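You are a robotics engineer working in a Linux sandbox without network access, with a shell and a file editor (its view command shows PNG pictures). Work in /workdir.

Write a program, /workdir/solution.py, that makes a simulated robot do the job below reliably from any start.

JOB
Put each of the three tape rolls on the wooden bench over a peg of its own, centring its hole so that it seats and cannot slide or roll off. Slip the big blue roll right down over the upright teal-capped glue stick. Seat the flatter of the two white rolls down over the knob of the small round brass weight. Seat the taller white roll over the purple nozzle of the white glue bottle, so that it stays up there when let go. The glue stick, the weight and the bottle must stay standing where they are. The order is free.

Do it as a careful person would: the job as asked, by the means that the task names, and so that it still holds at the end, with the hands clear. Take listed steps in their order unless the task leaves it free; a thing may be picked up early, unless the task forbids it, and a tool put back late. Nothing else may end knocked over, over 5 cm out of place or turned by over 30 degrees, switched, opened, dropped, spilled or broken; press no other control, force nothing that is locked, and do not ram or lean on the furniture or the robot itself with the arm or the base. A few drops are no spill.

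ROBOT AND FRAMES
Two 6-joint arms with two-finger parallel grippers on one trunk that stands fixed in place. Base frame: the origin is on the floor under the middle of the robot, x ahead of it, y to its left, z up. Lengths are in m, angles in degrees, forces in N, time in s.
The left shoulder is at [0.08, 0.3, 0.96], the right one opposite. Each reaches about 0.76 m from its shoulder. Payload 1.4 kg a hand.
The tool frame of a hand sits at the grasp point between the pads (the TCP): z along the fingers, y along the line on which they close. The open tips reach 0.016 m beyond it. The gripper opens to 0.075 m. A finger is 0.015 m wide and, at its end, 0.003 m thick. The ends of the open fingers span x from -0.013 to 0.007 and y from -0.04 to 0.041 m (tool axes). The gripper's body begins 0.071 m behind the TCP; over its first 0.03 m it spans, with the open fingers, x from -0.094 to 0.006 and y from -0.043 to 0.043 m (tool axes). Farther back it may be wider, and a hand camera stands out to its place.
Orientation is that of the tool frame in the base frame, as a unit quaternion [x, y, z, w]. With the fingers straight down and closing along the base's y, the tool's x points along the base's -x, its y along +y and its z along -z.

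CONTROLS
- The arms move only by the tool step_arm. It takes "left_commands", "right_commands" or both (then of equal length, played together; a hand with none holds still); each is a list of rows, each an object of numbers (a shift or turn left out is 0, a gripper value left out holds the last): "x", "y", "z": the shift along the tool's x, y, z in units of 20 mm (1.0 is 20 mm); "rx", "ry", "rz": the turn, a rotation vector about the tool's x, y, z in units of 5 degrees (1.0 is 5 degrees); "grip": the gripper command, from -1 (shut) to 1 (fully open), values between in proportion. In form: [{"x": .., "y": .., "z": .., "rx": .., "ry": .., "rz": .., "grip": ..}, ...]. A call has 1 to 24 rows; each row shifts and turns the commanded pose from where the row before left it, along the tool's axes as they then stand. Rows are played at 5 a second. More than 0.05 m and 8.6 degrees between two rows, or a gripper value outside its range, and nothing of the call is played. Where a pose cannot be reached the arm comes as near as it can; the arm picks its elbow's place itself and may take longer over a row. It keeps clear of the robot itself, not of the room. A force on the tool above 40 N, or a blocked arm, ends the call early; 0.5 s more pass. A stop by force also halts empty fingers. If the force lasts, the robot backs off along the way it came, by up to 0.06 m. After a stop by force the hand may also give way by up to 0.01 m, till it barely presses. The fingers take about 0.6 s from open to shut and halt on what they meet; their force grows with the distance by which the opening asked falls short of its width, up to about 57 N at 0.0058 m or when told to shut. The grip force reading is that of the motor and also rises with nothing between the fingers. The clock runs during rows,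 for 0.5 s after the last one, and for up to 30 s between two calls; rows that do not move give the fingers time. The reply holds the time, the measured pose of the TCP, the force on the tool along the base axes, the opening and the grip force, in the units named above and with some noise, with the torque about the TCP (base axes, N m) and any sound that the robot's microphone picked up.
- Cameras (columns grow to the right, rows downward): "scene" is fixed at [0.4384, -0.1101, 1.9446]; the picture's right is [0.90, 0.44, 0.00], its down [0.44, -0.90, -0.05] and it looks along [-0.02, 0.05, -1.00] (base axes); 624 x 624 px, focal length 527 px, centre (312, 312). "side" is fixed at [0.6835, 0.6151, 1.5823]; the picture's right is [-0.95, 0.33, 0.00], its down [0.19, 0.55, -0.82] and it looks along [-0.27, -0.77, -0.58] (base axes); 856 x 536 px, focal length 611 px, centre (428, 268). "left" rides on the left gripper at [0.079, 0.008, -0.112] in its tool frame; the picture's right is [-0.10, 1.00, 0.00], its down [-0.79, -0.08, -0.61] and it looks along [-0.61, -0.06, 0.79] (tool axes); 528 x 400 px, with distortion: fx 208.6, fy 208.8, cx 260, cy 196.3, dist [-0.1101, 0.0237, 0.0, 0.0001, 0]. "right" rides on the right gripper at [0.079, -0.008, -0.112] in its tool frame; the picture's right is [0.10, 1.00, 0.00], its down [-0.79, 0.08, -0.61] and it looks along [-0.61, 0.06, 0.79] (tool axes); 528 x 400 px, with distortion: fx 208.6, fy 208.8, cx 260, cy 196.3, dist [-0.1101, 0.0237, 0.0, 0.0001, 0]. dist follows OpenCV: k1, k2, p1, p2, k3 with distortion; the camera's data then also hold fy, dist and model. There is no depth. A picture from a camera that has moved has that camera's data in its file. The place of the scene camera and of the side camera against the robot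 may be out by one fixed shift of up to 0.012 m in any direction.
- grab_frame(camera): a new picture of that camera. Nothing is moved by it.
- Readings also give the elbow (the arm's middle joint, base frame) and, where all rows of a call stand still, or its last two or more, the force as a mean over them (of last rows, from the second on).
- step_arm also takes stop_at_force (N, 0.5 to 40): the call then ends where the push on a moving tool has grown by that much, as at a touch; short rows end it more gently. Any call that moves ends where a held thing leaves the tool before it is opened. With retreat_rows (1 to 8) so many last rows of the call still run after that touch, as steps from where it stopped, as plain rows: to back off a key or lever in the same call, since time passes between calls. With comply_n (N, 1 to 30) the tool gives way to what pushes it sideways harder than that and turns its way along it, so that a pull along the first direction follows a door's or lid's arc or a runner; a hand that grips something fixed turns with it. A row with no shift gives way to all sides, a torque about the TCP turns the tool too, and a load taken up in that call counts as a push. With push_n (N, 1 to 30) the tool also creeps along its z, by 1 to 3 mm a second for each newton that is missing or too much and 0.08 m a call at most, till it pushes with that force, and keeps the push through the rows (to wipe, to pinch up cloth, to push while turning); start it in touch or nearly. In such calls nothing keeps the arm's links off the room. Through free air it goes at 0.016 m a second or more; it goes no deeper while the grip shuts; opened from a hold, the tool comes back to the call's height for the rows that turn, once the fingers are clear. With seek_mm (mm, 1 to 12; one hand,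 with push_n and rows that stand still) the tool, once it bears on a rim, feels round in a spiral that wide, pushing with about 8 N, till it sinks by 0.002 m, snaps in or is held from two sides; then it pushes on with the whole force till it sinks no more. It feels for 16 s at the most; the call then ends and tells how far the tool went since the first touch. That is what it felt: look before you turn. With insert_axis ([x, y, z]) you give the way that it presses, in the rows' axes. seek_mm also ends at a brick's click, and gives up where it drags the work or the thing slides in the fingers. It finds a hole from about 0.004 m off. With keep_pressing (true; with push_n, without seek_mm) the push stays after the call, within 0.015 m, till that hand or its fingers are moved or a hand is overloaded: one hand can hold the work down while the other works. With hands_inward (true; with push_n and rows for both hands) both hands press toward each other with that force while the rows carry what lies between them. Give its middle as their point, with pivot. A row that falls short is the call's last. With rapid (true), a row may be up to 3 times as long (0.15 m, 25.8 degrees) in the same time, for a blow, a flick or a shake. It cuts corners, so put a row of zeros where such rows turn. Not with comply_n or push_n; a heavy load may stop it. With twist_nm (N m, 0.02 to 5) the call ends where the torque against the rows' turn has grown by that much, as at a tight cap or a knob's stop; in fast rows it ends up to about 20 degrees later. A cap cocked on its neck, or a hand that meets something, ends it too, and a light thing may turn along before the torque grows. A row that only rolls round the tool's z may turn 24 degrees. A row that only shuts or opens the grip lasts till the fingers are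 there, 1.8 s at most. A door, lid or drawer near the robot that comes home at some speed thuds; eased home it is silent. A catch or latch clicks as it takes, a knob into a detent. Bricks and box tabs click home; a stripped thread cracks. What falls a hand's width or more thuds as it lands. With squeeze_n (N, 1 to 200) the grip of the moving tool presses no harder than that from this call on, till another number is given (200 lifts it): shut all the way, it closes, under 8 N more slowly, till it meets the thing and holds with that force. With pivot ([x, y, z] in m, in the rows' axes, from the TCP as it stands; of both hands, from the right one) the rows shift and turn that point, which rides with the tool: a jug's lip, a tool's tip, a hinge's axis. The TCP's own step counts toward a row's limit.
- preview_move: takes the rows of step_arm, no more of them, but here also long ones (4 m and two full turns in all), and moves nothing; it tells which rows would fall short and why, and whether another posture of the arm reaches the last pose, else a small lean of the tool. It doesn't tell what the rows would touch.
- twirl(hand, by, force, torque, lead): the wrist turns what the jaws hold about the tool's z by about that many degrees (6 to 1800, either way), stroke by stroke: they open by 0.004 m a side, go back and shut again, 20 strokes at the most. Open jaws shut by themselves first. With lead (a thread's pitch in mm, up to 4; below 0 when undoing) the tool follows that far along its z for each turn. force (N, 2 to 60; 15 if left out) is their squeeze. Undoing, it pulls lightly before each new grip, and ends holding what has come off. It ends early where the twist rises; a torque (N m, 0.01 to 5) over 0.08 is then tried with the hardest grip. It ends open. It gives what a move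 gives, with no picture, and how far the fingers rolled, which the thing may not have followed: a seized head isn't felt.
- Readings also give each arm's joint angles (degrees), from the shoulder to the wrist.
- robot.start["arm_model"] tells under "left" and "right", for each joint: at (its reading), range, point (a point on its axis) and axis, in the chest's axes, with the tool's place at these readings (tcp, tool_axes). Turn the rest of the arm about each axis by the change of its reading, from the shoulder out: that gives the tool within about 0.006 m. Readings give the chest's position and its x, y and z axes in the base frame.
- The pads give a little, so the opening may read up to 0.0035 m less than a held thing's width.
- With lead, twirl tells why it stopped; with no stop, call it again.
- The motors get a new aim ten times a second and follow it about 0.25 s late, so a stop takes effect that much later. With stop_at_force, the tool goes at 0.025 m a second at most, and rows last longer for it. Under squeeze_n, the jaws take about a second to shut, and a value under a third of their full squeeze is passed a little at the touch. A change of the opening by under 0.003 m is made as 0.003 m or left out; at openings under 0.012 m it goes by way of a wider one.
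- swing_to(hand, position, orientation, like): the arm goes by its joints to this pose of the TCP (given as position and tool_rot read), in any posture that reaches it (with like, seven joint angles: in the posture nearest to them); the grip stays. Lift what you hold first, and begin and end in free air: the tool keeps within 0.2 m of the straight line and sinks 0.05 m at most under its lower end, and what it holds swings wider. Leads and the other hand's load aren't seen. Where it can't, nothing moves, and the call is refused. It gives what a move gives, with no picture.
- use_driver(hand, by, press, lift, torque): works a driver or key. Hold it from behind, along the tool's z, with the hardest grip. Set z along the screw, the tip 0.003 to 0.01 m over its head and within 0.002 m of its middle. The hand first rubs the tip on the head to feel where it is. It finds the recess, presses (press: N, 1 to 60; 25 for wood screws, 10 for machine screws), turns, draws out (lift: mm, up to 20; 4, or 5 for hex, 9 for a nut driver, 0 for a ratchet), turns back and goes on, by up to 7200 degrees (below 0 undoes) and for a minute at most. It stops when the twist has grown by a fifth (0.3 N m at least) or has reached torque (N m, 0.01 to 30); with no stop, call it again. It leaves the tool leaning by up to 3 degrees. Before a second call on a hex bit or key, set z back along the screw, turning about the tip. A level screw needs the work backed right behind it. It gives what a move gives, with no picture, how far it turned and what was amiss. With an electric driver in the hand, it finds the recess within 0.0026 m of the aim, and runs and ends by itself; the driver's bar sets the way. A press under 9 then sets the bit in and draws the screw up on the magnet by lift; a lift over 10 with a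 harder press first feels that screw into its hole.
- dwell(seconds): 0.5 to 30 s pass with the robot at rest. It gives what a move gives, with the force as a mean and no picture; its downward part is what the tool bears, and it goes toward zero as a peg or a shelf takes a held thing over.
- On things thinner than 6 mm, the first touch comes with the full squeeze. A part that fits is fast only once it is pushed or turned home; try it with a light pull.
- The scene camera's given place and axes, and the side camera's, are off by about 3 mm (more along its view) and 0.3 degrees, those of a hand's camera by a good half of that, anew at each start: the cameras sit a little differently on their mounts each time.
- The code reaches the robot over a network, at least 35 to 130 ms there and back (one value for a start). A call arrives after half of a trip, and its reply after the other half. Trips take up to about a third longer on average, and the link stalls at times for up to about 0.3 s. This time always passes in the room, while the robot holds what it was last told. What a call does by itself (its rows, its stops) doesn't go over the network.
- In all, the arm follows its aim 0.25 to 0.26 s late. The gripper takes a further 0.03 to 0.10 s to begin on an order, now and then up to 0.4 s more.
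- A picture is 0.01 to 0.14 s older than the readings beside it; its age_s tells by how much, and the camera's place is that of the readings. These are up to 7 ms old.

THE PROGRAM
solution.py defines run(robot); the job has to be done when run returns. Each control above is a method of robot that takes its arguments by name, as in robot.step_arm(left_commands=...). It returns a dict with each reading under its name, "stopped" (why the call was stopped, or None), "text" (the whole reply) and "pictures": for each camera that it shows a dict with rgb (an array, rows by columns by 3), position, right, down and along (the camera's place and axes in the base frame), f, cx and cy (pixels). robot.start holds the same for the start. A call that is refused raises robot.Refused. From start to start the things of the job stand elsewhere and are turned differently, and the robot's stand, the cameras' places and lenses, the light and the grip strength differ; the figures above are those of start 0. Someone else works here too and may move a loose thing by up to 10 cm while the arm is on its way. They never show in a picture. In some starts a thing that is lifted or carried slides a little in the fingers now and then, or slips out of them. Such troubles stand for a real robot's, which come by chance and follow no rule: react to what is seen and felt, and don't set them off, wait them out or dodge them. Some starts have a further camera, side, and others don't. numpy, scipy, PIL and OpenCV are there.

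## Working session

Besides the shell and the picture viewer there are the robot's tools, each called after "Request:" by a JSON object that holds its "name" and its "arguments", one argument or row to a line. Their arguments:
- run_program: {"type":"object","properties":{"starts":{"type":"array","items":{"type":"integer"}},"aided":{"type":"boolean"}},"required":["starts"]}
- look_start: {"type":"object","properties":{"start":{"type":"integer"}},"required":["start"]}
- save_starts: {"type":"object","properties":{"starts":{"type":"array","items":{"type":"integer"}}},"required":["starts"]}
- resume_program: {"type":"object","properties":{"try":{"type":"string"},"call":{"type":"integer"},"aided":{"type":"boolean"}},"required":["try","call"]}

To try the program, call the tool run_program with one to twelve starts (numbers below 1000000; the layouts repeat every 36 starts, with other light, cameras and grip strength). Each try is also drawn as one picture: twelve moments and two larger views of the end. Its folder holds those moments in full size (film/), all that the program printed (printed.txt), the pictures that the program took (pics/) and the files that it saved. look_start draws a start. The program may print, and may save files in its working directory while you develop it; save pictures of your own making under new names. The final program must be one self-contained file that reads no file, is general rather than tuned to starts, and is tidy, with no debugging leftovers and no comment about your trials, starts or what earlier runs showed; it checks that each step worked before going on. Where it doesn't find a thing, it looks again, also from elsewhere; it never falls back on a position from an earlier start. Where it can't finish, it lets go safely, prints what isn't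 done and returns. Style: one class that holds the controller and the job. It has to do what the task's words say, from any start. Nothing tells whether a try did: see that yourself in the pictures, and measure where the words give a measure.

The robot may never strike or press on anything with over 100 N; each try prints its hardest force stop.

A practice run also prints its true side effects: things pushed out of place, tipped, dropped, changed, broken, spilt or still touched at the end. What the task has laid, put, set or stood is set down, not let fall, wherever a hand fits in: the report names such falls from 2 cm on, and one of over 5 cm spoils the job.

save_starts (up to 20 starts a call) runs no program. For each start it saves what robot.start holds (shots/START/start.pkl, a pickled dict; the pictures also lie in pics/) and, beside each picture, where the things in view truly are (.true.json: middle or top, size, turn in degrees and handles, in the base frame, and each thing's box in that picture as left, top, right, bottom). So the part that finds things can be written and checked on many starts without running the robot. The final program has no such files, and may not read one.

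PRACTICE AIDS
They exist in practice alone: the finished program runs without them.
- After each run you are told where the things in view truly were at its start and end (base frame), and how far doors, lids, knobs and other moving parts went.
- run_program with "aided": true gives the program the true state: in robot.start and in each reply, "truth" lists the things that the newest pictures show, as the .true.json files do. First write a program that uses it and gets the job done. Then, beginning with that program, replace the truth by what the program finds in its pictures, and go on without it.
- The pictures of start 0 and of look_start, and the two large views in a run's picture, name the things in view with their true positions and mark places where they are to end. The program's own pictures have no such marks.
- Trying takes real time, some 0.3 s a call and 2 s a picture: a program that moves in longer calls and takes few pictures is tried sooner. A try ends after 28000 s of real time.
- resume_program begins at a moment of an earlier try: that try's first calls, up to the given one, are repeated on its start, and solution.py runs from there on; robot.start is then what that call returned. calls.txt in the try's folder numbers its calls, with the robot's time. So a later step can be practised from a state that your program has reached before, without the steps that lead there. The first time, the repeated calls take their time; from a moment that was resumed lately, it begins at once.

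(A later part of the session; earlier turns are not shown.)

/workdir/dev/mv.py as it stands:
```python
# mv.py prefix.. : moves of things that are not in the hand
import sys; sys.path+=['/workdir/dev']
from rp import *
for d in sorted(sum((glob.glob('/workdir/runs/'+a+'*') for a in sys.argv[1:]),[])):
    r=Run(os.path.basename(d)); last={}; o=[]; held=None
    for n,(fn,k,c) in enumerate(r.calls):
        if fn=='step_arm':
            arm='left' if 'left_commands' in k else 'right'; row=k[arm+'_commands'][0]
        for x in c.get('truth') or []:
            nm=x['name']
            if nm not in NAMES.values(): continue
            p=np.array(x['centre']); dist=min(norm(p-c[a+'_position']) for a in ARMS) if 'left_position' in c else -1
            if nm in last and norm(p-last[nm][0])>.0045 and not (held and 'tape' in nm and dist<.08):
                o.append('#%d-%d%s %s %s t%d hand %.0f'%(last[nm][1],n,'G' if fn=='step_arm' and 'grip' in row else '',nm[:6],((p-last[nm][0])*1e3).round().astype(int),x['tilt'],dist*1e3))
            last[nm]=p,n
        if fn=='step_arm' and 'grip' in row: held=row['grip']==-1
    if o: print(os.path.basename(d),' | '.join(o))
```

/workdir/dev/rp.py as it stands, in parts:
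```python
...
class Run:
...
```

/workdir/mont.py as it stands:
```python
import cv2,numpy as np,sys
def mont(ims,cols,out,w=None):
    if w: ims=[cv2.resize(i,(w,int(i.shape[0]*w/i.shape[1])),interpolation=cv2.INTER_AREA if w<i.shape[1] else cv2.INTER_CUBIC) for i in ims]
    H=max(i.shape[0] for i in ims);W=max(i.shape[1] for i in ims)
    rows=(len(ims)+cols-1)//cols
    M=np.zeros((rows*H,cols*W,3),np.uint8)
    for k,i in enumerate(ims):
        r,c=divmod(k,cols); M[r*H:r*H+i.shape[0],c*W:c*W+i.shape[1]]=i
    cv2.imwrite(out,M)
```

```bash
cd /workdir && sed -n 1,520p src/d_job.py
```

```text
# ---------------------------------------------------------------- the job

class Job:
    """Sees, plans and moves. A step that doesn't work out raises RuntimeError."""

    def __init__(self, robot):
        self.robot = robot
        pictures = robot.start["pictures"]
        views = {c: make_view(pictures[c]) for c in ("scene", "side", *ARMS) if c in pictures}
        self.mounts = {camera: pose(view.eye, view.axes) for camera, view in views.items()}
        self.room = room_axes(views["scene"])
        self.wood = {}
        self.press = pose(10 * LEFT)
        self.hands = {}
        for arm in ARMS:
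            tool = self.read_pose(robot.start, arm)
            self.mounts[arm] = np.linalg.inv(tool) @ self.mounts[arm]
            self.hands[arm] = Record(command=tool, joints=solve_joints(arm, tool),
                                     opening=robot.start[f"{arm}_gripper_width"],
                                     bias=np.zeros(6), slack=JOINT_SLACK.copy(), way=np.zeros(6))
        unknowns = {(camera, kind): doubt for camera in views for kind, doubt
                    in (ARM_ERRORS if camera in ARMS else CAMERA_ERRORS).items()}
        unknowns.update({name: np.ones(3) for name in THINGS})
        ends = np.cumsum([len(doubt) for doubt in unknowns.values()])
        self.index = {key: slice(end - len(unknowns[key]), end) for key, end in zip(unknowns, ends)}
        self.state = np.zeros(ends[-1])
        self.covariance = np.diag(np.concatenate(list(unknowns.values())) ** 2)
        self.axes = {}
        self.whites_told_apart = 0.0
        self.handled = set()
        self.unsettled = set()
        self.seated = set()
        self.load = None

    # ------------------------------------------------------------ estimates

    @staticmethod
    def read_pose(reply, arm):
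        rotation = Rotation.from_quat(reply[f"{arm}_tool_rot"]).as_matrix()
        return pose(reply[f"{arm}_position"], rotation)

    def arm_errors(self, arm, joints, state):
        """By how much the joint angles and the arm's place truly differ from the readings."""
        base, drift, offset, wobble, sag = (state[..., self.index[arm, kind]] for kind
                                            in ("base", "drift", "joints", "wobble", "sag"))
        return offset + wobble + sag * overhangs(arm, joints), base + drift

    def frames(self, arm, state):
        joints = self.hands[arm].joints
        angles, shift = self.arm_errors(arm, joints, state)
        return pose(shift) @ link_frames(arm, joints + angles)

    def tool(self, arm):
        return self.frames(arm, self.state)[-1]

    def postures(self, arm, tools):
        """The joint readings at which the tool truly has these poses, and the links' frames."""
        shift = self.arm_errors(arm, np.zeros(6), self.state)[1]
        joints = solve_joints(arm, pose(-shift) @ tools)
        readings = joints - self.arm_errors(arm, joints, self.state)[0]
        return readings, pose(shift) @ link_frames(arm, joints)

    def camera_pose(self, camera, state):
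        shift, twist = (state[..., self.index[camera, kind]] for kind in ("shift", "turn"))
        mount = self.mounts[camera] @ pose(shift, turn(twist))
        return self.frames(camera, state)[-1] @ mount if camera in ARMS else mount

    def thing(self, name):
        return placed(name, self.state[self.index[name]], self.axes[name])

    def things(self, but=None):
        return [self.thing(name) for name in THINGS if name in self.axes and name != but]

    def seat_of(self, name):
        return self.thing(PEG_OF[name]).foot + HANDLING[name].seat * UP

    def carried(self):
        frame = self.tool(self.load.arm) @ np.linalg.inv(self.load.grasp)
        return placed(self.load.name, frame[:3, 3], frame[:3, 2])

    def hold(self, roll):
        """Notes how the carried roll lies in the hand. Only one held by its wall can droop."""
        tool = self.tool(self.load.arm)
        ahead = unit(np.cross(tool[:3, 1], roll.axis))
        up = np.cross(ahead, tool[:3, 1]) if roll.name in WHITES else roll.axis
        frame = pose(roll.foot, np.stack([ahead, np.cross(up, ahead), up], 1))
        self.load.grasp = np.linalg.inv(frame) @ tool

    def take(self, arm, name):
        """Notes that the fingers have closed on this roll."""
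        roll = self.thing(name)
        load = self.load = Record(arm=arm, name=name, home=roll.foot)
        self.hold(roll)
        load.grasp[1, 3] = np.sign(load.grasp[1, 3]) * PINCHES[name][0, 1]
        self.unsettled.discard(name)
        del self.axes[name]

    def loosen(self, key, keep, doubt):
        """Lets the filter forget part of what it knows of one unknown."""
        part = self.index[key]
        self.state[part] *= keep
        self.covariance[part] *= keep
        self.covariance[:, part] *= keep
        self.covariance[part, part] += np.diag(np.square(doubt))

    def relocate(self, thing, doubt):
        self.loosen(thing.name, 0, doubt)
        self.state[self.index[thing.name]] = thing.foot
        self.axes[thing.name] = thing.axis

    def note_pose(self, arm, reading):
        hand = self.hands[arm]
        joints = solve_joints(arm, reading)
        keep = np.exp(-np.sqrt(norm(joints - hand.joints) / (20 * DEG)))
        hand.joints = joints
        for kind in ("wobble", "drift"):
            self.loosen((arm, kind), keep, np.sqrt(1 - keep ** 2) * np.array(ARM_ERRORS[kind]))

    def expect(self, measure):
        """The expected value of a function of the state, its slope and its covariance."""
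        value = measure(self.state)
        slope = (measure(self.state + 1e-6 * np.eye(len(self.state))) - value).T / 1e-6
        return value, slope, slope @ self.covariance @ slope.T

    def fuse(self, view, measure, seen, noise):
        """Takes a measurement from a view into the filter, unless it is far from the expected."""
        prior = self.state
        for _ in range(2):
            value, slope, spread = self.expect(measure)
            surprise = seen - value + slope @ (self.state - prior)
            inverse = np.linalg.inv(spread + noise)
            if surprise @ inverse @ surprise > 25:
                self.state = prior
                return False
            gain = self.covariance @ slope.T @ inverse
            self.state = prior + gain @ surprise
        self.covariance = self.covariance - gain @ (spread + noise) @ gain.T
        self.aim(view)
        return True

    def aim(self, view):
        frame = self.camera_pose(view.camera, self.state)
        view.eye, view.axes = frame[:3, 3], frame[:3, :3]

    def sighting(self, camera, name):
        """Where a thing lies in a camera's axes, as a function of the state."""
        def measure(state):
            frame = np.linalg.inv(self.camera_pose(camera, state))
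            return transform(frame, state[..., None, self.index[name]])[..., 0, :]
        return measure

    def register(self, view, thing):
        """Takes a fitted thing into the filter. A good fit may show that it has been nudged."""
        measurement = (self.sighting(view.camera, thing.name),
                       *in_camera(view, thing.foot, thing.covariance))
        taken = self.fuse(view, *measurement)
        if not taken and thing.support > 0.74:
            self.loosen(thing.name, 1, [4 * MM, 4 * MM, 4 * MM * (thing.name in self.unsettled)])
            taken = self.fuse(view, *measurement)
        if taken and view.camera in ARMS:
            self.axes[thing.name] = thing.axis
        return taken

    # ------------------------------------------------------------ looking

    def take_view(self, camera):
        view = make_view(self.robot.grab_frame(camera=camera)["pictures"][camera])
        view.camera = camera
        if camera in ARMS:
            reading = link_frames(camera, self.hands[camera].joints)[-1]
            self.mounts[camera] = np.linalg.inv(reading) @ pose(view.eye, view.axes)
        self.aim(view)
        for arm, hand in self.hands.items():
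            if arm == camera:
                parts = hand_parts(hand.opening + 3 * MM, self.mounts[arm])[:-2]
                cover(view, [(transform(self.tool(arm), p), radius) for p, radius in parts], 0)
            else:
                frames = self.frames(arm, self.state)
                cover(view, arm_parts(frames, hand.opening, self.mounts[arm]), 6 * MM)
        if view.eye[2] < BENCH:
            front = grid([-PRESS_TO_BENCH_EDGE], np.linspace(-0.5, 0.7, 60), [-0.1, 0])
            cover(view, [(transform(self.press, front), 0)], 2 * MM)
        if camera in ARMS:
            self.level(view)
        wood = wood_colour(view, self.screens(None))
        self.wood[camera] = self.wood.get(camera) if wood is None else wood
        analyse(view, self.wood[camera])
        if camera in ARMS and not self.load:
            self.gauge_fingers(view)
        return view

    def level(self, view):
        """Corrects a hand camera's direction by the straight edges of the room."""
        axes = view.axes

        def measure(state):
            return turn_of(self.camera_pose(view.camera, state)[..., :3, :3] @ axes.T)

        result = square_to_room(view, self.room, np.sqrt(np.trace(self.expect(measure)[2])))
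        if result:
            self.fuse(view, measure, *result)

    def gauge_fingers(self, view):
        """Corrects a hand camera's place on its mount by where it sees the empty fingers."""
        arm = view.camera

        def measure(state):
            tool = np.linalg.inv(self.camera_pose(arm, state)) @ self.frames(arm, state)[-1]
            return tool[..., :3, 3]

        result = find_fingers(view, self.tool(arm), self.hands[arm].opening)
        if result:
            self.fuse(view, measure, *in_camera(view, *result))

    def screens(self, name):
        """The things that may hide this one."""
        return self.things(but=name) + ([self.carried()] if self.load else [])

    def fit_at(self, view, name, model):
        """Fits a model where the named thing is expected."""
        spread = view.axes @ self.expect(self.sighting(view.camera, name))[2] @ view.axes.T
        guess = placed(model, self.thing(name).foot, self.axes[name])
        return fit(view, guess, spread + np.diag([1.5 * MM, 1.5 * MM, 0.3 * MM]) ** 2,
                   self.screens(name), 3 * DEG if name in self.unsettled else 1e-4)

    def tell_whites_apart(self, view):
        """Tries both shapes on each white roll, and swaps the names if the other fits better."""
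        astir = self.unsettled | self.seated | ({self.load.name} if self.load else set())
        if self.whites_told_apart > SURE or WHITES & astir:
            return
        for name in (name for name in TWIN if name in self.axes):
            fits = [self.fit_at(view, name, model) for model in (name, TWIN[name])]
            if all(fits) and any(f.found for f in fits):
                ray = view.eye - fits[0].foot
                difference = 0.012 * norm(ray[:2]) * view.focal[0] / norm(ray) ** 2
                lead = fits[0].support - fits[1].support
                self.whites_told_apart += lead * min(difference / 8, 1)
        if self.whites_told_apart < 0:
            self.whites_told_apart *= -1
            self.index, self.axes = ({TWIN.get(key, key): value for key, value in table.items()}
                                     for table in (self.index, self.axes))

    def seek(self, view, name):
        """Looks for a thing all over the bench, and moves its estimate there if it shows."""
        shape, others = SHAPES[name], self.screens(name)
        alike = [t for t in others if t.shape.colour == shape.colour]
        pegs = [t for t in others if t.name not in PEG_OF]
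        spread = np.diag([4 * MM, 4 * MM, MM]) ** 2

        def vacant(thing):
            u, v, _ = transform(np.linalg.inv(self.press), thing.foot[None])[0]
            top = thing.foot + 0.9 * shape.height * thing.axis
            rays = [unit(t.foot + t.shape.height * t.axis - view.eye) for t in alike]
            return ((u < -PRESS[1, 0] or abs(v) > PRESS[0, 1] + 0.1 * (name == "weight"))
                    and all(norm(np.cross(ray, top - view.eye)) > 0.02 for ray in rays))

        def merit(f):
            if not (f and f.found and f.match > (0.3 if f.support > 0.85 else 0.5)
                    and f.share > 0.45 and vacant(f)):
                return 0
            wall = f.foot + circle(0.7 * shape.radius, shape.height / 2, 24) @ tilt_to(f.axis).T
            clash = any(thing_distance(peg, wall).min() < -8 * MM for peg in pegs)
            return 0 if clash else f.support + 0.3 * (f.match - 1) - 0.1 * tilt_of(f.axis)

        def best(fits):
            return max(fits, key=merit, default=None)

        seats = [placed(name, peg.foot + HANDLING[name].seat * UP)
                 for peg in pegs if peg.name == PEG_OF.get(name)]
        guesses = [guess for guess in search(view, name) if vacant(guess)]
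        models = TWIN if name in WHITES and self.whites_told_apart < SURE else [name]
        level = best(fit(view, placed(model, guess.foot), spread, others)
                     for model, guess in product(models, seats + guesses))
        if name in self.handled and merit(level) < 0.75:
            trials = [placed(name, seat.foot + 0.018 * UP, axis)
                      for seat in seats for axis in (UP, *cone(9 * DEG, 8))]
            trials += [trial for guess in guesses[:2] for trial in poses_askew(view, guess)]
            askew = best(fits_askew(view, trials, others))
            if merit(askew) > merit(level) + 0.15:
                self.relocate(askew, [0.05, 0.05, 8 * MM])
                self.unsettled.add(name)
                return self.register(view, askew)
        if merit(level):
            floor = min([BENCH] + [s.foot[2] for s in seats], key=lambda z: abs(z - level.foot[2]))
            self.relocate(placed(name, [*level.foot[:2], floor]), [0.05, 0.05, 0.3 * MM])
            self.unsettled.discard(name)
            level.name = name
            return self.register(view, level)
        return False

    def watch_load(self, view):
        """Checks whether the roll has slid in the fingers. False if it isn't seen there.

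        A white roll is too small to tell its distance, and is taken to slide only along its axis.
        """
        expected, tool = self.carried(), self.tool(self.load.arm)
        pad, tip = transform(tool, np.array([PAD, LOWER_TIP]))
        axes = tool[:3, :3] @ self.load.grasp[:3, :3].T
        doubt = np.array([0.02, 0.25, 2] if expected.name in WHITES else [2, 0.5, 2]) * MM
        sliding = axes * doubt ** 2 @ axes.T

        def change(f):
            return max(norm(f.foot - expected.foot) / (2 * MM),
                       norm(f.axis - expected.axis) / (4 * DEG))

        def merit(f):
            return f.support - min(0.04 * change(f), 0.13)

        def gripped(f):
            return f and (tip - f.foot) @ f.axis < f.shape.height

        def ranked(guesses, scale):
            fits = (fit(view, g, scale * sliding, self.things(), 6 * DEG, 0) for g in guesses)
            return sorted(filter(gripped, fits), key=merit, reverse=True)

        def slid(tilt, drop):
            twist = turn_about(tool[:3, 1], tilt * DEG)
            foot = pad + twist @ (expected.foot - drop * MM * expected.axis - pad)
            return placed(expected.name, foot, twist @ expected.axis)

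        fits = ranked([expected], 0.1) + ranked([expected], 1)
        if max(map(merit, fits), default=0) < 0.72:
            trials = [slid(*slide) for slide in product(range(-30, 31, 10), (0, 7, 14))]
            for keep in (5, 3, 1):
                trials = ranked(trials, 1)[:keep]
                fits += trials
        roll = max(fits, key=merit, default=None)
        if not roll or merit(roll) < 0.5:
            return False
        if change(roll) > 1:
            before = self.load.grasp
            self.hold(roll)
            if roll.name in WHITES:
                self.load.grasp[:2, 3] += transform(before - self.load.grasp, PAD[None])[0, :2]
        return True

    def look(self, camera, wanted=()):
        """Updates the estimates from a new picture. Tells which things are seen and which hidden.

        Things that aren't where they are expected are searched for; with a hand's camera, only
        the wanted ones are. From overhead it doesn't show whether a roll is right down on its peg.
        """
        view = self.take_view(camera)
        if camera == "scene":
            middle = find_press(view, self.room)
            self.press = self.press if middle is None else pose(middle, self.room)
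        self.tell_whites_apart(view)
        seen, hidden = set(), {self.load.name} if self.load else set()
        for thing in sorted(self.things(), key=lambda t: norm(t.foot - view.eye)):
            result = self.fit_at(view, thing.name, thing.name)
            if result and result.found and self.register(view, result):
                seen.add(thing.name)
            elif not result or result.share < 0.6:
                hidden.add(thing.name)
        hidden |= {PEG_OF[roll] for roll in WHITES & seen if self.on_peg(roll)}
        missing = [name for name in THINGS
                   if name not in seen | hidden and (name in wanted or camera not in ARMS)]
        if WHITES <= set(missing):
            self.whites_told_apart = 0.0
        seen |= {name for name in missing if self.seek(view, name)}
        if self.load and self.load.arm == camera and self.watch_load(view):
            seen.add(self.load.name)
        on_pegs = set(filter(self.on_peg, PEG_OF))
        if camera == "scene":
            seen -= on_pegs - self.seated
        self.seated = on_pegs & (self.seated | seen)
        return Record(seen=seen, hidden=hidden)

    def on_peg(self, name):
        if not {name, PEG_OF[name]} <= set(self.axes):
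            return False
        off = self.thing(name).foot - self.seat_of(name)
        return norm(off[:2]) < HANDLING[name].play + 8 * MM and abs(off[2]) < 7 * MM

    def look_round(self, wanted):
        """Goes through the cameras until these things have been seen. Gives those that weren't."""
        wanted = set(wanted)
        for camera in self.mounts:
            if wanted:
                seen = self.look(camera, () if self.load else wanted).seen
                wanted -= seen | {PEG_OF[roll] for roll in WHITES & seen & self.seated}
        return wanted

    def survey(self):
        """Makes sure of all things, if need be from over the bench. Gives those not found."""
        def unfinished(names):
            return set(names) - self.seated - {PEG_OF[roll] for roll in self.seated}

        lost = unfinished(self.look_round(THINGS))
        for arm in reversed(ARMS):
            for bearing, pitch in ((0, 45), (35, 45), (60, 45), (20, 70), (-20, 55)):
                lookout = self.lookout(arm, bearing * DEG, 0.33, 0.27, pitch * DEG)
                if lost and self.attempt(self.travel, arm, lookout):
                    lost = unfinished(lost - self.look(arm, lost).seen)
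            self.attempt(self.park, arm)
        return lost

    # ------------------------------------------------------------ moving

    def send(self, arm, rows, command, **options):
        """Plays rows that end at this commanded pose, and takes in the readings."""
        hand = self.hands[arm]
        reply = self.robot.step_arm(**{f"{arm}_commands": rows}, **options)
        reading = self.read_pose(reply, arm)
        self.note_pose(arm, reading)
        hand.command = reading if reply["stopped"] else command
        hand.opening = reply[f"{arm}_gripper_width"]
        load = self.load
        if load and load.arm == arm and hand.opening < HANDLING[load.name].width - 10 * MM:
            self.load = None
            raise RuntimeError(f"the {load.name} has left the fingers")
        if reply["stopped"]:
            raise RuntimeError(f"the {arm} arm was stopped: {reply['stopped']}")

    def set_fingers(self, arm, width):
        rows = [{"grip": float(2 * width / FULL_OPENING - 1)}, {"x": 0.0}]
        self.send(arm, rows, self.hands[arm].command, squeeze_n=SQUEEZE)

    def play(self, arm, goals):
        """Commands these poses one after another."""
        goals, rows, command = list(goals), [], self.hands[arm].command
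        while goals:
            step = np.linalg.inv(command) @ goals[0]
            shift, twist = step[:3, 3], turn_of(step[:3, :3])
            parts = int(max(norm(shift) / 0.045, norm(twist) / (8 * DEG))) + 1
            shift, twist = (shift / parts).round(4), twist / parts
            command = command @ pose(shift, turn(twist))
            values = np.r_[shift / 0.02, twist / (5 * DEG)].tolist()
            rows.append(dict(zip(("x", "y", "z", "rx", "ry", "rz"), values)))
            if parts == 1:
                goals.pop(0)
            if len(rows) == 24 or not goals:
                self.send(arm, rows, command)
                rows = []

    def follow(self, arm, tools, free=True):
        """Takes the tool through these poses. Each joint is led by the lag that friction causes.

        The lead is taken back at the end, so that the arm doesn't creep on. The lag is learnt
        from the moves that end in free air.
        """
        hand = self.hands[arm]
        before = previous = hand.joints
        aims, way = [solve_joints(arm, hand.command)], np.zeros(6)
        for joints in self.postures(arm, tools)[0]:
            moving = (np.abs(joints - previous) > LEAST_STEP) | (np.sign(joints - previous) == way)
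            way = np.where(moving, np.sign(joints - previous), way)
            previous = np.where(moving, joints, previous)
            aims.append(np.where(moving, joints + hand.bias + way * hand.slack, aims[-1]))
        aims = np.array([*aims[1:], aims[-1], aims[-1], aims[-1] - way * hand.slack])
        self.play(arm, link_frames(arm, aims.clip(*JOINT_LIMITS.T))[-1])
        lag = solve_joints(arm, hand.command) - hand.joints
        miss = 0.7 * free * np.abs(way) * (lag - hand.bias)
        turned_back = (way == -hand.way) & (norm(hand.joints - before) < 8 * DEG)
        hand.slack = np.clip(hand.slack + way * miss / 2 * turned_back, 0.1 * DEG, 2 * DEG)
        hand.bias = np.clip(hand.bias + np.where(turned_back, miss / 2, miss), -4 * DEG, 4 * DEG)
        hand.way = np.where(way * free != 0, way, hand.way)

    def move(self, arm, goal, free=True):
        self.follow(arm, straight_path(self.tool(arm), goal, 0.012), free)

    def settle(self, arm, goal, tolerance):
        """Moves to a pose, and again while it is missed by more than (ahead, aside, up)."""
        aside = unit(goal[:3, 1] * [1, 1, 0])
        for _ in range(4):
            self.move(arm, goal)
            miss = np.array([np.cross(aside, UP), aside, UP]) @ (goal - self.tool(arm))[:3, 3]
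            if (np.abs(miss) < tolerance).all():
                break

    def lift(self, arm, height):
        """Raises the hand by this much or as far as it goes, leaning it back to stay in reach."""
        tool, lean = self.tool(arm), swivel(LEFT, -LEAN_PER_HEIGHT * height)
        path = straight_path(tool, pose(height * UP) @ tool @ lean, 0.012)
        margins = joint_margins(self.postures(arm, path)[0]).min(-1)
        self.follow(arm, path[:max(np.cumprod(margins >= min(margins[0], 0)).sum(), 1)])

    def gaps(self, arm, tools, opening, things, load=None):
        """The joint readings for these poses, and the clearances of the arm and its load there."""
        readings, frames = self.postures(arm, tools)
        parts = arm_parts(frames, opening, self.mounts[arm])
        if load:
            parts.append((transform(tools @ np.linalg.inv(load.grasp), rim_points(load.name)), 0))
        return readings, clearances(parts, things, self.press)

    def route(self, arm, goal):
        """The shortest way that keeps clear of everything, by way of two stations.

        A roll is carried low and slowly, and if possible over bare bench, in case it drops.
        """
        load = self.load if self.load and self.load.arm == arm else None
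        ends, scene = (self.tool(arm), goal), (self.hands[arm].opening, self.things(), load)
        needed = np.minimum(self.gaps(arm, np.stack(ends), *scene)[1].min(0) - 2 * MM, 0.022)

        def length(a, b):
            return norm((a - b)[:3, 3])

        def cost(a, b):
            path = straight_path(a, b, 0.02)
            readings, gaps = self.gaps(arm, path, *scene)
            risk = self.hazard(path).mean() if load else 0
            return (length(a, b) * (1 + risk) + 40 * np.maximum(needed - gaps.min(0), 0).sum()
                    + 200 * max(1 * DEG - joint_margins(readings).min(), 0))

        def stations(end):
            back = unit((SHOULDER[arm] - end[:3, 3]) * [1, 1, 0])
            shifts = product((0, 0.02, 0.045, 0.085, 0.125, 0.165, 0.2), (0, 0.05, 0.12))
            spots = [pose(up * UP + inward * back) @ end for up, inward in shifts]
            return [(cost(end, spot), spot) for spot in spots]

        options = [(a + b, one, two) for (a, one), (b, two) in product(*map(stations, ends))]
        least, corners = np.inf, None
        for legs, one, two in sorted(options, key=lambda o: o[0] + length(*o[1:])):
            if legs + length(one, two) < least:
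                total = legs + cost(one, two)
                if total < least:
                    least, corners = total, (ends[0], one, two, goal)
        return np.concatenate([straight_path(a, b, 0.018 if load else 0.03)
                               for a, b in zip(corners, corners[1:])])
```

```bash
cd /workdir && sed -n 520,840p src/d_job.py
```

```text
    def hazard(self, tools):
        """How badly the carried roll would land from these poses: on things or off the bench."""
        feet = (tools @ np.linalg.inv(self.load.grasp))[:, :3, 3]
        gaps = [norm((feet - t.foot)[:, :2]) - t.shape.columns[0, 0] - SHAPES[self.load.name].radius
                for t in self.things()]
        gaps.append(-before_bench(self.press, feet) - 0.03)
        return 2 * np.clip(1 - np.array(gaps) / 0.025, 0, 1).sum(0)

    def travel(self, arm, goal):
        self.follow(arm, self.route(arm, goal))

    @staticmethod
    def lookout(arm, bearing, reach, height, pitch):
        """A pose for looking, with the arm turned by bearing toward the other side."""
        heading = swivel(UP, bearing if arm == "right" else -bearing)
        return (pose([*SHOULDER[arm][:2], BENCH + height]) @ heading @ pose(reach * AHEAD)
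                @ swivel(LEFT, np.pi - pitch))

    def park(self, arm):
        goal = self.lookout(arm, 0, 0.21, 0.2, 30 * DEG)
        if norm((goal - self.tool(arm))[:3, 3]) > 0.03:
            self.travel(arm, goal)

    # ------------------------------------------------------------ planning

    def rate(self, arm, place, stations, grasps, opening, things):
        """Rates coming down to a roll's place by these stations, for each grasp.

        Gives the costs, and the headings at which they are least.
        """
        out, swings = place[:3, 3] - SHOULDER[arm], np.arange(-70, 71, 10) * DEG
        headings = swivel(UP, np.arctan2(out[1], out[0]) + swings)
        tools = (place @ headings)[:, None] @ stations[:, None, None] @ grasps
        margins = joint_margins(self.postures(arm, tools)[0]).min(0)
        reachable = margins.min(-1) > 2 * DEG
        costs = np.full(reachable.shape, np.inf)
        if reachable.any():
            gaps = self.gaps(arm, tools[:, reachable], opening, things)[1].min(0)
            strain = np.exp(-margins[reachable] / (9 * DEG)) @ [6, 6, 18, 6, 6, 6]
            costs[reachable] = crowding(gaps) + strain
        costs += (swings[:, None] / (45 * DEG)) ** 2
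        return costs.min(0), headings[costs.argmin(0)]

    def rate_seat(self, arm, name, grasps, things):
        """As rate, for the place on the peg; the headings come with a shift from the seat.

        To gain room or reach, a wide roll may sit off centre, and a roll that is round its peg
        may be let go a little over its seat.
        """
        handling = HANDLING[name]
        seat, steps = self.seat_of(name), np.array([0, 6, 12, 17]) * MM
        shifts = np.concatenate([circle(r, z, 8 if r else 1) for r, z in product(steps, steps)
                                 if r < 0.7 * handling.play])
        rims = (seat + shifts * [1, 1, 0])[:, None] + rim_points(name)
        extra = crowding(clearances([(rims, 0)], things, self.press)[..., 1:])
        extra += (norm(shifts) / (8 * MM)) ** 2 + 2 * shifts[:, 2] / MM
        costs, places, rated = np.full(len(grasps), np.inf), np.zeros_like(grasps), 0
        for i in np.argsort(extra):
            if extra[i] > costs.min() or rated == 9:
                break
            heights = np.linspace(shifts[i, 2], handling.top, 3)
            stations = descent(name, np.r_[heights, handling.hover], heights[0])
            cost, headings = self.rate(arm, pose(seat + shifts[i] * [1, 1, 0]), stations, grasps,
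                                       handling.release, things)
            better = cost + extra[i] < costs
            costs[better] = cost[better] + extra[i]
            places[better] = pose(shifts[i]) @ headings[better]
            rated += cost.min() < COST_LIMIT
        return costs, places

    def plan(self, name, before):
        """The best arm and grasp for a roll, once the rolls named in before are on their pegs."""
        things = [placed(t.name, self.seat_of(t.name)) if t.name in before else t
                  for t in self.things(but=name)]
        roll = self.thing(name)
        tilt = tilt_to(roll.axis if tilt_of(roll.axis) > 3 * DEG else UP)

        def best_pitch(arm, pinch, pitches):
            grasps = grasps_of(name, pitches, pinch)
            picks, headings = self.rate(arm, pose(roll.foot, tilt), straight_down(), grasps,
                                        HANDLING[name].approach, things)
            seats = self.rate_seat(arm, name, grasps, things)[0] + (pitches / (45 * DEG)) ** 2
            costs = picks + (seats + ((pitches - pitches[:, None]) / (4 * DEG)) ** 2).min(1)
            i = costs.argmin()
            return Record(name=name, roll=roll, arm=arm, pinch=pinch, pitch=pitches[i],
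                          hold=pose(rotation=tilt) @ headings[i] @ grasps[i],
                          cost=costs[i] + shortfall(pinch))

        def shortfall(pinch):
            return 2 * max(-pinch[0], 0) / MM

        plans = []
        for pinch, arm in product(PINCHES[name], ARMS):
            if all(shortfall(pinch) < plan.cost for plan in plans):
                plans.append(best_pitch(arm, pinch, np.arange(12, 80, 3) * DEG))
        if all(plan.cost > COST_LIMIT / 5 for plan in plans):
            plans += [best_pitch(plan.arm, plan.pinch, plan.pitch + np.arange(-3, 4) * DEG)
                      for plan in plans if plan.cost < 3 * COST_LIMIT]
        return min(plans, key=lambda plan: plan.cost)

    def choose(self, names):
        """The plan for the roll to do next, in the order that leaves the most room for all."""
        plan = lru_cache(maxsize=None)(self.plan)
        orders = [[plan(name, frozenset(order[:i])) for i, name in enumerate(order)]
                  for order in permutations(names)]
        orders = [plans for plans in orders if plans and plans[0].cost < COST_LIMIT]
        if not orders:
            return None
        return min(orders, key=lambda plans: round(sum(min(p.cost, COST_LIMIT) for p in plans), 1))[0]

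    def plan_seat(self):
        """Decides where on its peg the carried roll is to be let go, and how it leans there."""
        load = self.load
        leans = (np.arange(-3, 7) if ENTRY_LEAN[load.name] else np.arange(-15, 22, 3)) * DEG
        slants = slanted(load.name, HANDLING[load.name].ledge, leans)
        costs, places = self.rate_seat(load.arm, load.name, slants @ load.grasp, self.things())
        costs += (leans / (4 * DEG)) ** 2
        if costs.min() > COST_LIMIT:
            raise RuntimeError(f"the {PEG_OF[load.name]} can't be reached with this grasp")
        load.place, load.slant = places[costs.argmin()], slants[costs.argmin()]
        load.lowest, load.place[2, 3] = load.place[2, 3], 0
        load.planned_grasp = load.grasp

    # ------------------------------------------------------------ handling the rolls

    def pick(self, plan):
        arm, name, handling = plan.arm, plan.name, HANDLING[plan.name]

        def over_roll(height):
            return pose(self.thing(name).foot + height * UP) @ plan.hold

        self.handled.add(name)
        self.set_fingers(arm, handling.approach)
        self.travel(arm, over_roll(0.075))
        for height in (0.035, 0.01, 0):
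            sight = self.look(arm, [name])
            if self.look_round({name} - sight.seen - sight.hidden):
                raise RuntimeError(f"the {name} is not to be seen")
            roll, planned = self.thing(name), plan.roll
            if (norm(roll.foot - planned.foot) > 0.015 or norm(roll.axis - planned.axis) > 6 * DEG
                    or name in self.seated):
                raise RuntimeError(f"the {name} doesn't lie as it did")
            self.settle(arm, over_roll(height), np.array([2, 2, 1.2]) * MM + height / 2)
        self.set_fingers(arm, 0)
        if abs(self.hands[arm].opening - handling.width) > 6 * MM:
            self.set_fingers(arm, handling.approach)
            raise RuntimeError(f"the fingers missed the {name}")
        self.take(arm, name)
        self.lift(arm, 0.035)
        self.look(arm)

    def over_seat(self, height, ahead=0.0):
        """The carried roll's planned pose at a height over its seat."""
        load = self.load
        return (pose(self.seat_of(load.name)) @ load.place @ pose(ahead * AHEAD)
                @ descent(load.name, height, load.lowest) @ load.slant)

    def height(self):
        return self.carried().foot[2] - self.over_seat(0)[2, 3]

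    def bring(self, frame, free=True):
        """Moves the carried roll straight to a pose."""
        self.move(self.load.arm, frame @ self.load.grasp, free)

    def carry(self, height, ahead):
        """Takes the roll over its peg, with a look at both just before. False if one is amiss."""
        load, peg = self.load, self.thing(PEG_OF[self.load.name])
        self.plan_seat()
        path = self.route(load.arm, self.over_seat(height, ahead) @ load.grasp)
        apart = norm((path @ np.linalg.inv(load.grasp))[:, :2, 3] - peg.foot[:2])
        stop = np.cumprod(apart > SHAPES[load.name].radius + 0.04).sum()
        if stop:
            self.follow(load.arm, path[:stop])
        seen = self.look(load.arm).seen
        if load.name not in seen or self.look_round({peg.name} - seen):
            return False
        self.plan_seat()
        self.travel(load.arm, self.over_seat(height, ahead) @ load.grasp)
        return True

    def centre(self, ahead):
        """Brings the roll's hole just over the peg, by sight. False if that doesn't work out."""
        load, handling = self.load, HANDLING[self.load.name]
        tolerance = np.array([1.6, 1, 2.5]) * MM + handling.play / 20
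        for count in range(8):
            if not {load.name, PEG_OF[load.name]} <= self.look(load.arm).seen:
                return False
            if norm(turn_of(load.grasp[:3, :3].T @ load.planned_grasp[:3, :3])) > 5 * DEG:
                return False
            target = self.over_seat(handling.top + 7 * MM + handling.play / 5, ahead)
            miss = (target[:3, 3] - self.carried().foot) @ load.place[:3, :3]
            if (np.abs(miss) < tolerance * max(count / 3, 1)).all():
                return True
            if miss[2] < -12 * MM:
                self.bring(pose(6 * MM * UP) @ target)
            self.settle(load.arm, target @ load.grasp, tolerance)
        return False

    def thread(self, ahead):
        """Presses the roll lightly down over the top of the peg. False if it stays on top."""
        load, top = self.load, HANDLING[self.load.name].top
        heights = np.maximum(top - np.array([-3, 0, 3, 6, 8, 9, 10, 10]) * MM, load.lowest)
        shares = (1, 1, 1, 1, 0.7, 0.4, 0.1, -0.15)
        leaning = np.maximum(heights, top - 6 * MM)
        path = [self.over_seat(height, ahead * share) for height, share in zip(leaning, shares)]
        self.follow(load.arm, pose(np.outer(heights - leaning, UP)) @ path @ load.grasp, free=False)
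        return self.height() < top - 2 * MM

    def lower(self):
        """Slides the threaded roll down its peg. Where it catches, it is eased to and fro."""
        load, close_fit = self.load, bool(ENTRY_LEAN[self.load.name])
        if close_fit:
            load.place[:2, 3] += (self.carried().foot - self.over_seat(self.height())[:3, 3])[:2]
        easings = cycle(np.array([(-1.5, 0, 0), (0.5, 1.2, 0), (0, -2.4, 0), (1, 1.2, 0)]) * MM)
        before, free, last_steps = np.inf, not close_fit, 3 if close_fit else 1
        for _ in range(12):
            left = self.height() - load.lowest
            last_steps -= left < 5 * MM
            if left < MM or last_steps < 0:
                break
            if before - left < 2.5 * MM:
                load.place, free = load.place @ pose(next(easings)), False
                self.bring(self.over_seat(self.height() + 1.5 * MM), free)
            before, rest = left, max(left - 0.04, 0.4 * left - 3 * MM, -MM)
            self.bring(self.over_seat(load.lowest + rest, -MM * close_fit), free and rest > 3 * MM)

    def let_go(self, floor, rise=0.0):
        """Opens the fingers over what the roll is to rest on, draws the hand up and looks."""
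        arm, roll = self.load.arm, self.carried()
        self.load = None
        doubt = [2 * MM, 2 * MM, 1.5 * MM + abs(roll.foot[2] - floor) / 2]
        self.relocate(placed(roll.name, [*roll.foot[:2], floor]), doubt)
        self.unsettled.add(roll.name)
        self.set_fingers(arm, HANDLING[roll.name].release)
        self.lift(arm, 0.06)
        self.look(arm, [roll.name])
        if rise > 0.06:
            self.lift(arm, rise - 0.045)

    def seat(self):
        arm, name, peg = self.load.arm, self.load.name, PEG_OF[self.load.name]
        rise = HANDLING[name].hover
        for ahead in np.array([-5.5, -7, -5.5, -9, -4, -7]) * MM * bool(ENTRY_LEAN[name]):
            if self.look_round([peg]):
                raise RuntimeError(f"the {peg} is not to be seen")
            if self.carry(rise, ahead) and self.centre(ahead) and self.thread(ahead):
                self.lower()
                self.let_go(BENCH + HANDLING[name].seat, rise)
                return
            self.lift(arm, max(rise - self.height(), 0))
            self.loosen(peg, 1, [MM, MM, 0])
        raise RuntimeError(f"the {name} doesn't go over the {peg}")

    def put_back(self):
        """Sets the carried roll down on a free spot near to where it was taken from."""
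        load, leans, steps = self.load, np.arange(-30, 31, 3) * DEG, np.arange(-5, 6) * 0.02
        self.look("scene")
        self.look(load.arm)
        spots = grid(load.home[0] + steps, load.home[1] + steps, [BENCH])
        gaps = clearances([(spots[:, None] + rim_points(load.name), 0.01)], self.things(), self.press)
        costs = crowding(gaps[..., 1:]) + 100 * (before_bench(self.press, spots) > -0.05)
        spot = pose(spots[np.argmin(costs + norm(spots - load.home) / 0.02)])
        slants = slanted(load.name, SHAPES[load.name].radius, leans)
        costs, headings = self.rate(load.arm, spot, straight_down(), slants @ load.grasp,
                                    HANDLING[load.name].release, self.things())
        spot = spot @ (headings @ slants)[np.argmin(costs + (leans / (4 * DEG)) ** 2)]
        self.travel(load.arm, pose(0.04 * UP) @ spot @ load.grasp)
        for height in (0.01, 0.001):
            self.look(load.arm)
            self.bring(pose(height * UP) @ spot)
        self.let_go(BENCH)

    def back_out(self, arm):
        """After a setback, gets the hand clear and empty."""
        for _ in range(3):
            self.attempt(self.lift, arm, 0.04)
            if not self.load or self.attempt(self.put_back):
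                return
        if self.load:
            self.attempt(self.let_go, BENCH)

    def attempt(self, step, *arguments):
        """Runs a step and tells whether it worked."""
        try:
            step(*arguments)
        except (RuntimeError, self.robot.Refused) as trouble:
            print(f"Setback: {trouble}.")
            return False
        return True

    def work(self):
        self.look("scene")
        for arm in ARMS:
            self.attempt(self.lift, arm, 0.12)
            self.attempt(self.park, arm)
        for arm in ARMS:
            self.look(arm)
        tries = dict.fromkeys(PEG_OF, 0)
        while True:
            lost = self.survey()
            plan = self.choose([roll for roll, peg in PEG_OF.items() if tries[roll] < 5
                                and roll not in self.seated and not {roll, peg} & lost])
            if plan is None:
                break
            tries[plan.name] += 1
            if not (self.attempt(self.pick, plan) and self.attempt(self.seat)):
                self.back_out(plan.arm)
            self.attempt(self.park, plan.arm)
        for roll, peg in PEG_OF.items():
            if roll not in self.seated:
                print(f"Not done: the {roll} is not on the {peg}.")


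def run(robot):
    Job(robot).work()
```

```bash
cd /workdir && python3 dev/mv.py 024; cat dev/tr.py; cat dev/lg.sh; ls runs | tail -14
```

```text
024_start368 #62-63 glue s [-3  4 -1] t0 hand 63
024_start476 #80-81 glue s [-4  3  0] t0 hand 61
024_start512 #58-59 maskin [-24 -29 -17] t3 hand 112 | #59-60 maskin [-2 -4 -4] t0 hand 159
024_start548 #61-62 glue s [-26  12   0] t30 hand 53 | #62-63 glue s [ 25  -5 -36] t90 hand 54
024_start79 #81-82G maskin [-4  3  1] t0 hand 45
024_start81 #21-22 maskin [ 10  -2 -29] t0 hand 128
# tr.py run name lo hi : true pose of a roll with the readings
import sys; sys.path+=['/workdir/dev']
from rp import *
r=Run(sys.argv[1].replace('_','_start')); roll=sys.argv[2]+' roll'; lo,hi=map(int,sys.argv[3:5]); arm=None
mv={m[0]:m for m in r.moves}
for n,(fn,k,c) in enumerate(r.calls):
    if fn=='step_arm': arm='left' if 'left_commands' in k else 'right'
    if lo<=n<=hi and fn=='step_arm':
        t={x['name']:x for x in c.get('truth') or []}.get(NAMES[roll])
        T=Job.read_pose(c,arm); q=solve_joints(arm,T)
        print(n,'tcp',T[:3,3]*1e3,'q',q/DEG,'F',c[arm+'_wrist_force'],*((np.array(t['centre'])*1e3,t['tilt']) if t else ()),*(('want',mv[n][4][1:4]/DEG,'cmd',mv[n][6][1:4]/DEG) if n in mv else ()))
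#!/usr/bin/env python3
# condensed log: lg.sh run from to [f = full]
import sys,re
run=sys.argv[1]; a,b=(int(x) for x in (sys.argv[2:4] or (0,9999))); n=0; full='f' in sys.argv; keep=(); out=''
P={'blue':'glue','flat':'weig','tall':'bott'}
for l in open(f'/workdir/runs/{run}/log.txt'):
    m=re.match(r'#(\d+)',l)
    if m: n=int(m.group(1))
    if l.startswith('PLAN'): keep=(l[5:9],P[l[5:9]]); l=l.split('[')[0]
    if not a<=n<=b: continue
    if ' look ' in l and not full and keep:
        w=l.split(); l=' '.join([w[0],w[2]]+[x for x in w[3:] if x.lstrip('!')[:4] in keep]+([w[-1]] if re.search(r'\d\d',w[-1]) and 'chi' in l else []))
    l=re.sub(r' +',' ',l.rstrip()).replace('[ ','[').replace(' ]',']').replace('/1.0/1.0','').replace('/1.0','/1').replace('right','R').replace('left','L').replace(' move','').replace('inhand','in').replace('pitch ','p').replace('side ','s').replace('tilt ','t')
    l=re.sub(r'(?<!\d)0\.(?=\d)','.',l)
    out+=(l if l.startswith(' in') else '\n'+l)
print(out)
023_start440
023_start476
024_start224
024_start368
024_start440
024_start476
024_start512
024_start548
024_start75
024_start76
024_start77
024_start78
024_start79
024_start81
```

```bash
cd /workdir && python3 dev/lg.sh 024_start548 40 70; python3 dev/tr.py 024_548 blue 50 66; ls runs/024_start548
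```

```text
#40 L 4 [5.3 .9 -28.4] off [.5 .2 -.7]
#41 L blue:.95 glue:.90/1/.7
#42 L 4 [-.5 -.3 -25.2] off [.1 -.4 1.1]
#43 L blue:.92/1/.9 glue:.83/1/.9
#44 L 2 [-.4 .8 -11.3] off [1.1 0. 1.7]
#45 L 1 [-1.1 -.1 -1.8] off [.4 -.4 -.5]
#46 grip L {'grip': -1.0} .0192
#47 L 5 [0. 0. 35.] off [-5.9 .8 -11.9]
#48 L glue:.80/.9/1 blue:1.00/1/.9 in [14.6 -45.4 12.3] p53.1 s-.2 t2.4 rel [-46.7 185.5 22.4] err [6.6 -4.1 -0.] [4.7 -3.6 .5]
STEP seat
#49 scene glue:.96
#51 L 22 [11.7 -156.2 109.6] off [-1.1 .9 -3.]
#52 L glue:.96 blue:1.00/1/.9 in [14.6 -45.4 12.3] p53.1 s-.2 t22.0 rel [-90.7 36.5 129.7] err [5.4 -3.3 .3] [4.8 -3.7 .6]
#53 L 9 [84.5 6.3 3.7] off [.5 -.9 2.2]
#54 L glue:.86/.9/.6 blue:1.00/1/.9 in [14.6 -45.4 12.3] p53.1 s-.2 t22.8 rel [-8.8 10.9 135.6] err [6.1 -4.9 .2] [4.7 -3.7 .5]
#55 L 2 [-.1 1.3 -14.5] off [-2.1 .1 -1.2]
#56 L 1 [2. -.4 -5.1] off [-.8 .3 -2.1]
#57 L glue:.88/.9/.8 blue:1.00/1/.9 in [14.6 -45.4 12.3] p53.1 s-.2 t19.8 rel [-11. 12.6 112.3] err [6.5 -4.2 .2] [4.7 -3.7 .6]
#58 L 8 [1.9 .2 -19.5] off [.6 -1.1 1.6]
#59 L 5 [.3 1.3 -39.3] off [1.3 -1.5 3.]
#60 L 4 [-.8 1.5 -26.9] off [-1.4 2.4 -6.6]
#61 L 1 [1.6 -2.4 -7.] off [1.5 1. 5.8]
#62 L 1 [-3.1 -1.6 1.8] off [-.3 .8 4.5]
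#63 L 2 [.5 -.8 -13.] off [2.2 .2 1.]
#64 L 1 [-2.1 -.2 -1.8] off [2.5 -.4 4.]
#65 grip L {'grip': -.28} .027
#66 L 8 [0. 0. 60.] off [3. 1.9 9.3]
#67 L !blue:.32/.7/.5 !glue:.17/.0/.8
#68 L 11 [0. 0. 83.] off [1.3 -1.1 3.5]
STEP park
#70 L 27 [-457.6 188.4 2.5] off [-1.2 1.1 4.8]
50 tcp [ 641.2  137.6 1011.3] q [-21.4  30.6  72.3   7.  -21.7  -0.7] F [-7.0, 2.4, -2.5] [ 633.   90. 1021.] 22
51 tcp [ 641.2  137.6 1012.1] q [-21.4  30.6  72.2   7.1 -21.8  -0.8] F [-1.1, 0.4, -2.3] [ 633.   90. 1021.] 22 want [30.6 71.9  7. ] cmd [30.3 71.5  6.2]
53 tcp [ 722.9  111.9 1018.5] q [-20.9  53.7  32.2  23.1 -21.7  -0.8] F [-2.1, 0.8, -0.9] [ 714.   66. 1027.] 23 want [53.5 32.9 22.8] cmd [53.2 32.3 21.9]
55 tcp [ 720.8  114.2 1003.2] q [-20.6  54.6  31.6  25.6 -21.   -1.6] F [10.7, -4.5, 0.9] [ 712.   68. 1010.] 20 want [55.4 30.  26.3] cmd [54.9 29.9 25.2]
56 tcp [721.9 113.7 996.1] q [-20.5  55.1  32.3  24.6 -20.8  -1.6] F [-5.9, 2.2, -2.2] [ 712.   67. 1004.] 20 want [55.2 31.7 24.8] cmd [55.3 30.5 24.2]
58 tcp [723.5 112.1 978.6] q [-20.4  57.6  29.7  26.9 -20.2  -2.7] F [-12.5, 5.0, -2.7] [715.  67. 987.] 18 want [57.2 30.9 25.9] cmd [57.4 29.5 25.3]
59 tcp [723.8 111.7 943.2] q [-20.1  63.7  22.   34.  -19.3  -4.5] F [-13.1, 5.3, -1.6] [713.  67. 949.] 13 want [63.  23.8 32.9] cmd [63.2 22.4 32.3]
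60 tcp [722.4 116.3 910.4] q [-19.6  67.   20.3  36.  -18.5  -5.1] F [-9.6, 4.3, -2.9] [710.  71. 915.] 9 want [67.5 18.  37.4] cmd [67.3 17.9 36.1]
61 tcp [724.7 114.  909.6] q [-19.6  69.8  14.7  39.2 -18.3  -5.6] F [10.3, -3.6, -0.8] [715.  69. 934.] 11 want [71.  12.9 40.9] cmd [71.1 11.2 40.6]
62 tcp [721.3 114.4 916.1] q [-19.8  66.9  19.2  37.2 -18.6  -5.6] F [-14.1, 5.0, -0.8] [711.  71. 923.] 9 want [67.7 18.3 37.7] cmd [67.9 16.5 37.4]
63 tcp [723.4 113.  904.5] q [-19.7  69.7  15.7  38.7 -18.3  -5.7] F [-6.7, 3.2, -1.9] [711.  69. 911.] 9 want [69.8 15.3 39.7] cmd [69.9 13.6 39.4]
64 tcp [723.5 112.3 907. ] q [-19.8  70.2  14.2  39.8 -18.3  -5.7] F [3.5, -0.8, 0.3] [710.  69. 912.] 9 want [69.9 15.1 39.9] cmd [70.  13.5 39.5]
65 tcp [724.9 111.9 908.4] q [-19.8  70.5  13.5  39.7 -18.4  -5.7] F [8.7, -3.0, 0.8] [713.  69. 907.] 15
66 tcp [730.  112.1 976.6] q [-20.2  60.3  25.   28.7 -20.2  -3.6] F [5.4, -2.8, -0.1] [713.  69. 907.] 15 want [60.4 25.8 29.4] cmd [60.6 24.  29.1]
calls.pkl
calls.txt
film
film.png
log.txt
pics
printed.txt
solution.py
```

```bash
cd /workdir && cat > dev/tr2.py <<'E'
# tr2.py run lo hi names...: true poses of several things
import sys; sys.path+=['/workdir/dev']
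from rp import *
r=Run(sys.argv[1].replace('_','_start')); lo,hi=map(int,sys.argv[2:4]); names=sys.argv[4:]
for n,(fn,k,c) in enumerate(r.calls):
    if lo<=n<=hi:
        out=[]
        for x in c.get('truth') or []:
            if any(x['name'].startswith(s) for s in names):
                out.append(f"{x['name'][:6]} {np.round(np.array(x['centre'])*1e3)} t{x.get('tilt')}")
        print(n,fn[:4],c.get('t'),' | '.join(out), [c.get(a+'_gripper_width') for a in ('left','right')])
E
python3 dev/tr2.py 024_548 52 68 mask 'glue s' brass narrow; cat runs/024_start548/printed.txt | tail; ls runs/024_start548/film runs/024_start548/pics | head -70
```

```text
52 grab None maskin [ 633.   90. 1021.] t22 | glue s [729.  54. 928.] t0 | narrow [744. -13. 907.] t0 | brass  [743. -13. 902.] t0 [None, None]
53 step 130.3 maskin [ 714.   66. 1027.] t23 | glue s [729.  54. 928.] t0 | narrow [744. -13. 907.] t0 | brass  [743. -13. 902.] t0 [0.0192, 0.0657]
54 grab None maskin [ 714.   66. 1027.] t23 | glue s [729.  54. 928.] t0 | narrow [744. -13. 907.] t0 | brass  [743. -13. 902.] t0 [None, None]
55 step 132.5 maskin [ 712.   68. 1010.] t20 | glue s [729.  54. 928.] t0 | narrow [744. -13. 907.] t0 | brass  [743. -13. 902.] t0 [0.0192, 0.0657]
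56 step 133.8 maskin [ 712.   67. 1004.] t20 | glue s [729.  54. 928.] t0 | narrow [744. -13. 907.] t0 | brass  [743. -13. 902.] t0 [0.0192, 0.0657]
57 grab None maskin [ 712.   67. 1004.] t20 | glue s [729.  54. 928.] t0 | narrow [744. -13. 907.] t0 | brass  [743. -13. 902.] t0 [None, None]
58 step 137.4 maskin [715.  67. 987.] t18 | glue s [729.  54. 928.] t0 | narrow [744. -13. 907.] t0 | brass  [743. -13. 902.] t0 [0.0192, 0.0657]
59 step 139.6 maskin [713.  67. 949.] t13 | glue s [729.  54. 928.] t0 | narrow [744. -13. 907.] t0 | brass  [743. -13. 902.] t0 [0.0192, 0.0657]
60 step 141.6 maskin [710.  71. 915.] t9 | glue s [728.  55. 929.] t1 | narrow [744. -13. 907.] t0 | brass  [743. -13. 902.] t0 [0.0192, 0.0657]
61 step 143.1 maskin [715.  69. 934.] t11 | glue s [729.  54. 928.] t0 | narrow [744. -13. 907.] t0 | brass  [743. -13. 902.] t0 [0.0192, 0.0657]
62 step 144.4 maskin [711.  71. 923.] t9 | glue s [703.  66. 928.] t30 | narrow [744. -13. 907.] t0 | brass  [743. -13. 902.] t0 [0.0192, 0.0657]
63 step 146.0 maskin [711.  69. 911.] t9 | glue s [728.  61. 892.] t90 | narrow [744. -13. 907.] t0 | brass  [743. -13. 902.] t0 [0.0192, 0.0657]
64 step 147.4 maskin [710.  69. 912.] t9 | glue s [728.  61. 892.] t90 | narrow [744. -13. 907.] t0 | brass  [743. -13. 902.] t0 [0.0192, 0.0657]
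65 step 148.6 maskin [713.  69. 907.] t15 | glue s [728.  61. 892.] t90 | narrow [744. -13. 907.] t0 | brass  [743. -13. 902.] t0 [0.027, 0.0657]
66 step 151.5 maskin [713.  69. 907.] t15 | glue s [728.  61. 892.] t90 | narrow [744. -13. 907.] t0 | brass  [743. -13. 902.] t0 [0.027, 0.0657]
67 grab None maskin [713.  69. 907.] t15 | glue s [728.  61. 892.] t90 | narrow [744. -13. 907.] t0 | brass  [743. -13. 902.] t0 [None, None]
68 step 160.7 maskin [713.  69. 907.] t15 | glue s [728.  61. 892.] t90 | narrow [744. -13. 907.] t0 | brass  [743. -13. 902.] t0 [0.027, 0.0657]
Not done: the blue roll is not on the glue stick.
calls 162 pics 61 t 351.3 real 455
runs/024_start548/film:
00_0s.png
01_19s.png
02_50s.png
03_68s.png
04_89s.png
05_118s.png
06_132s.png
07_168s.png
08_216s.png
09_262s.png
10_294s.png
11_351s.png

runs/024_start548/pics:
000_left.json
000_left.png
000_right.json
000_right.png
000_scene.json
000_scene.png
000_side.json
000_side.png
001_scene.json
001_scene.png
008_left.json
008_left.png
009_right.json
009_right.png
010_scene.json
010_scene.png
015_right.json
015_right.png
017_right.json
017_right.png
020_right.json
020_right.png
025_right.json
025_right.png
026_scene.json
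026_scene.png
029_right.json
029_right.png
031_right.json
031_right.png
035_right.json
035_right.png
042_right.json
042_right.png
046_scene.json
046_scene.png
052_left.json
052_left.png
054_left.json
054_left.png
057_left.json
057_left.png
063_left.json
063_left.png
064_scene.json
064_scene.png
068_left.json
068_left.png
070_left.json
070_left.png
074_left.json
074_left.png
086_left.json
086_left.png
091_scene.json
```

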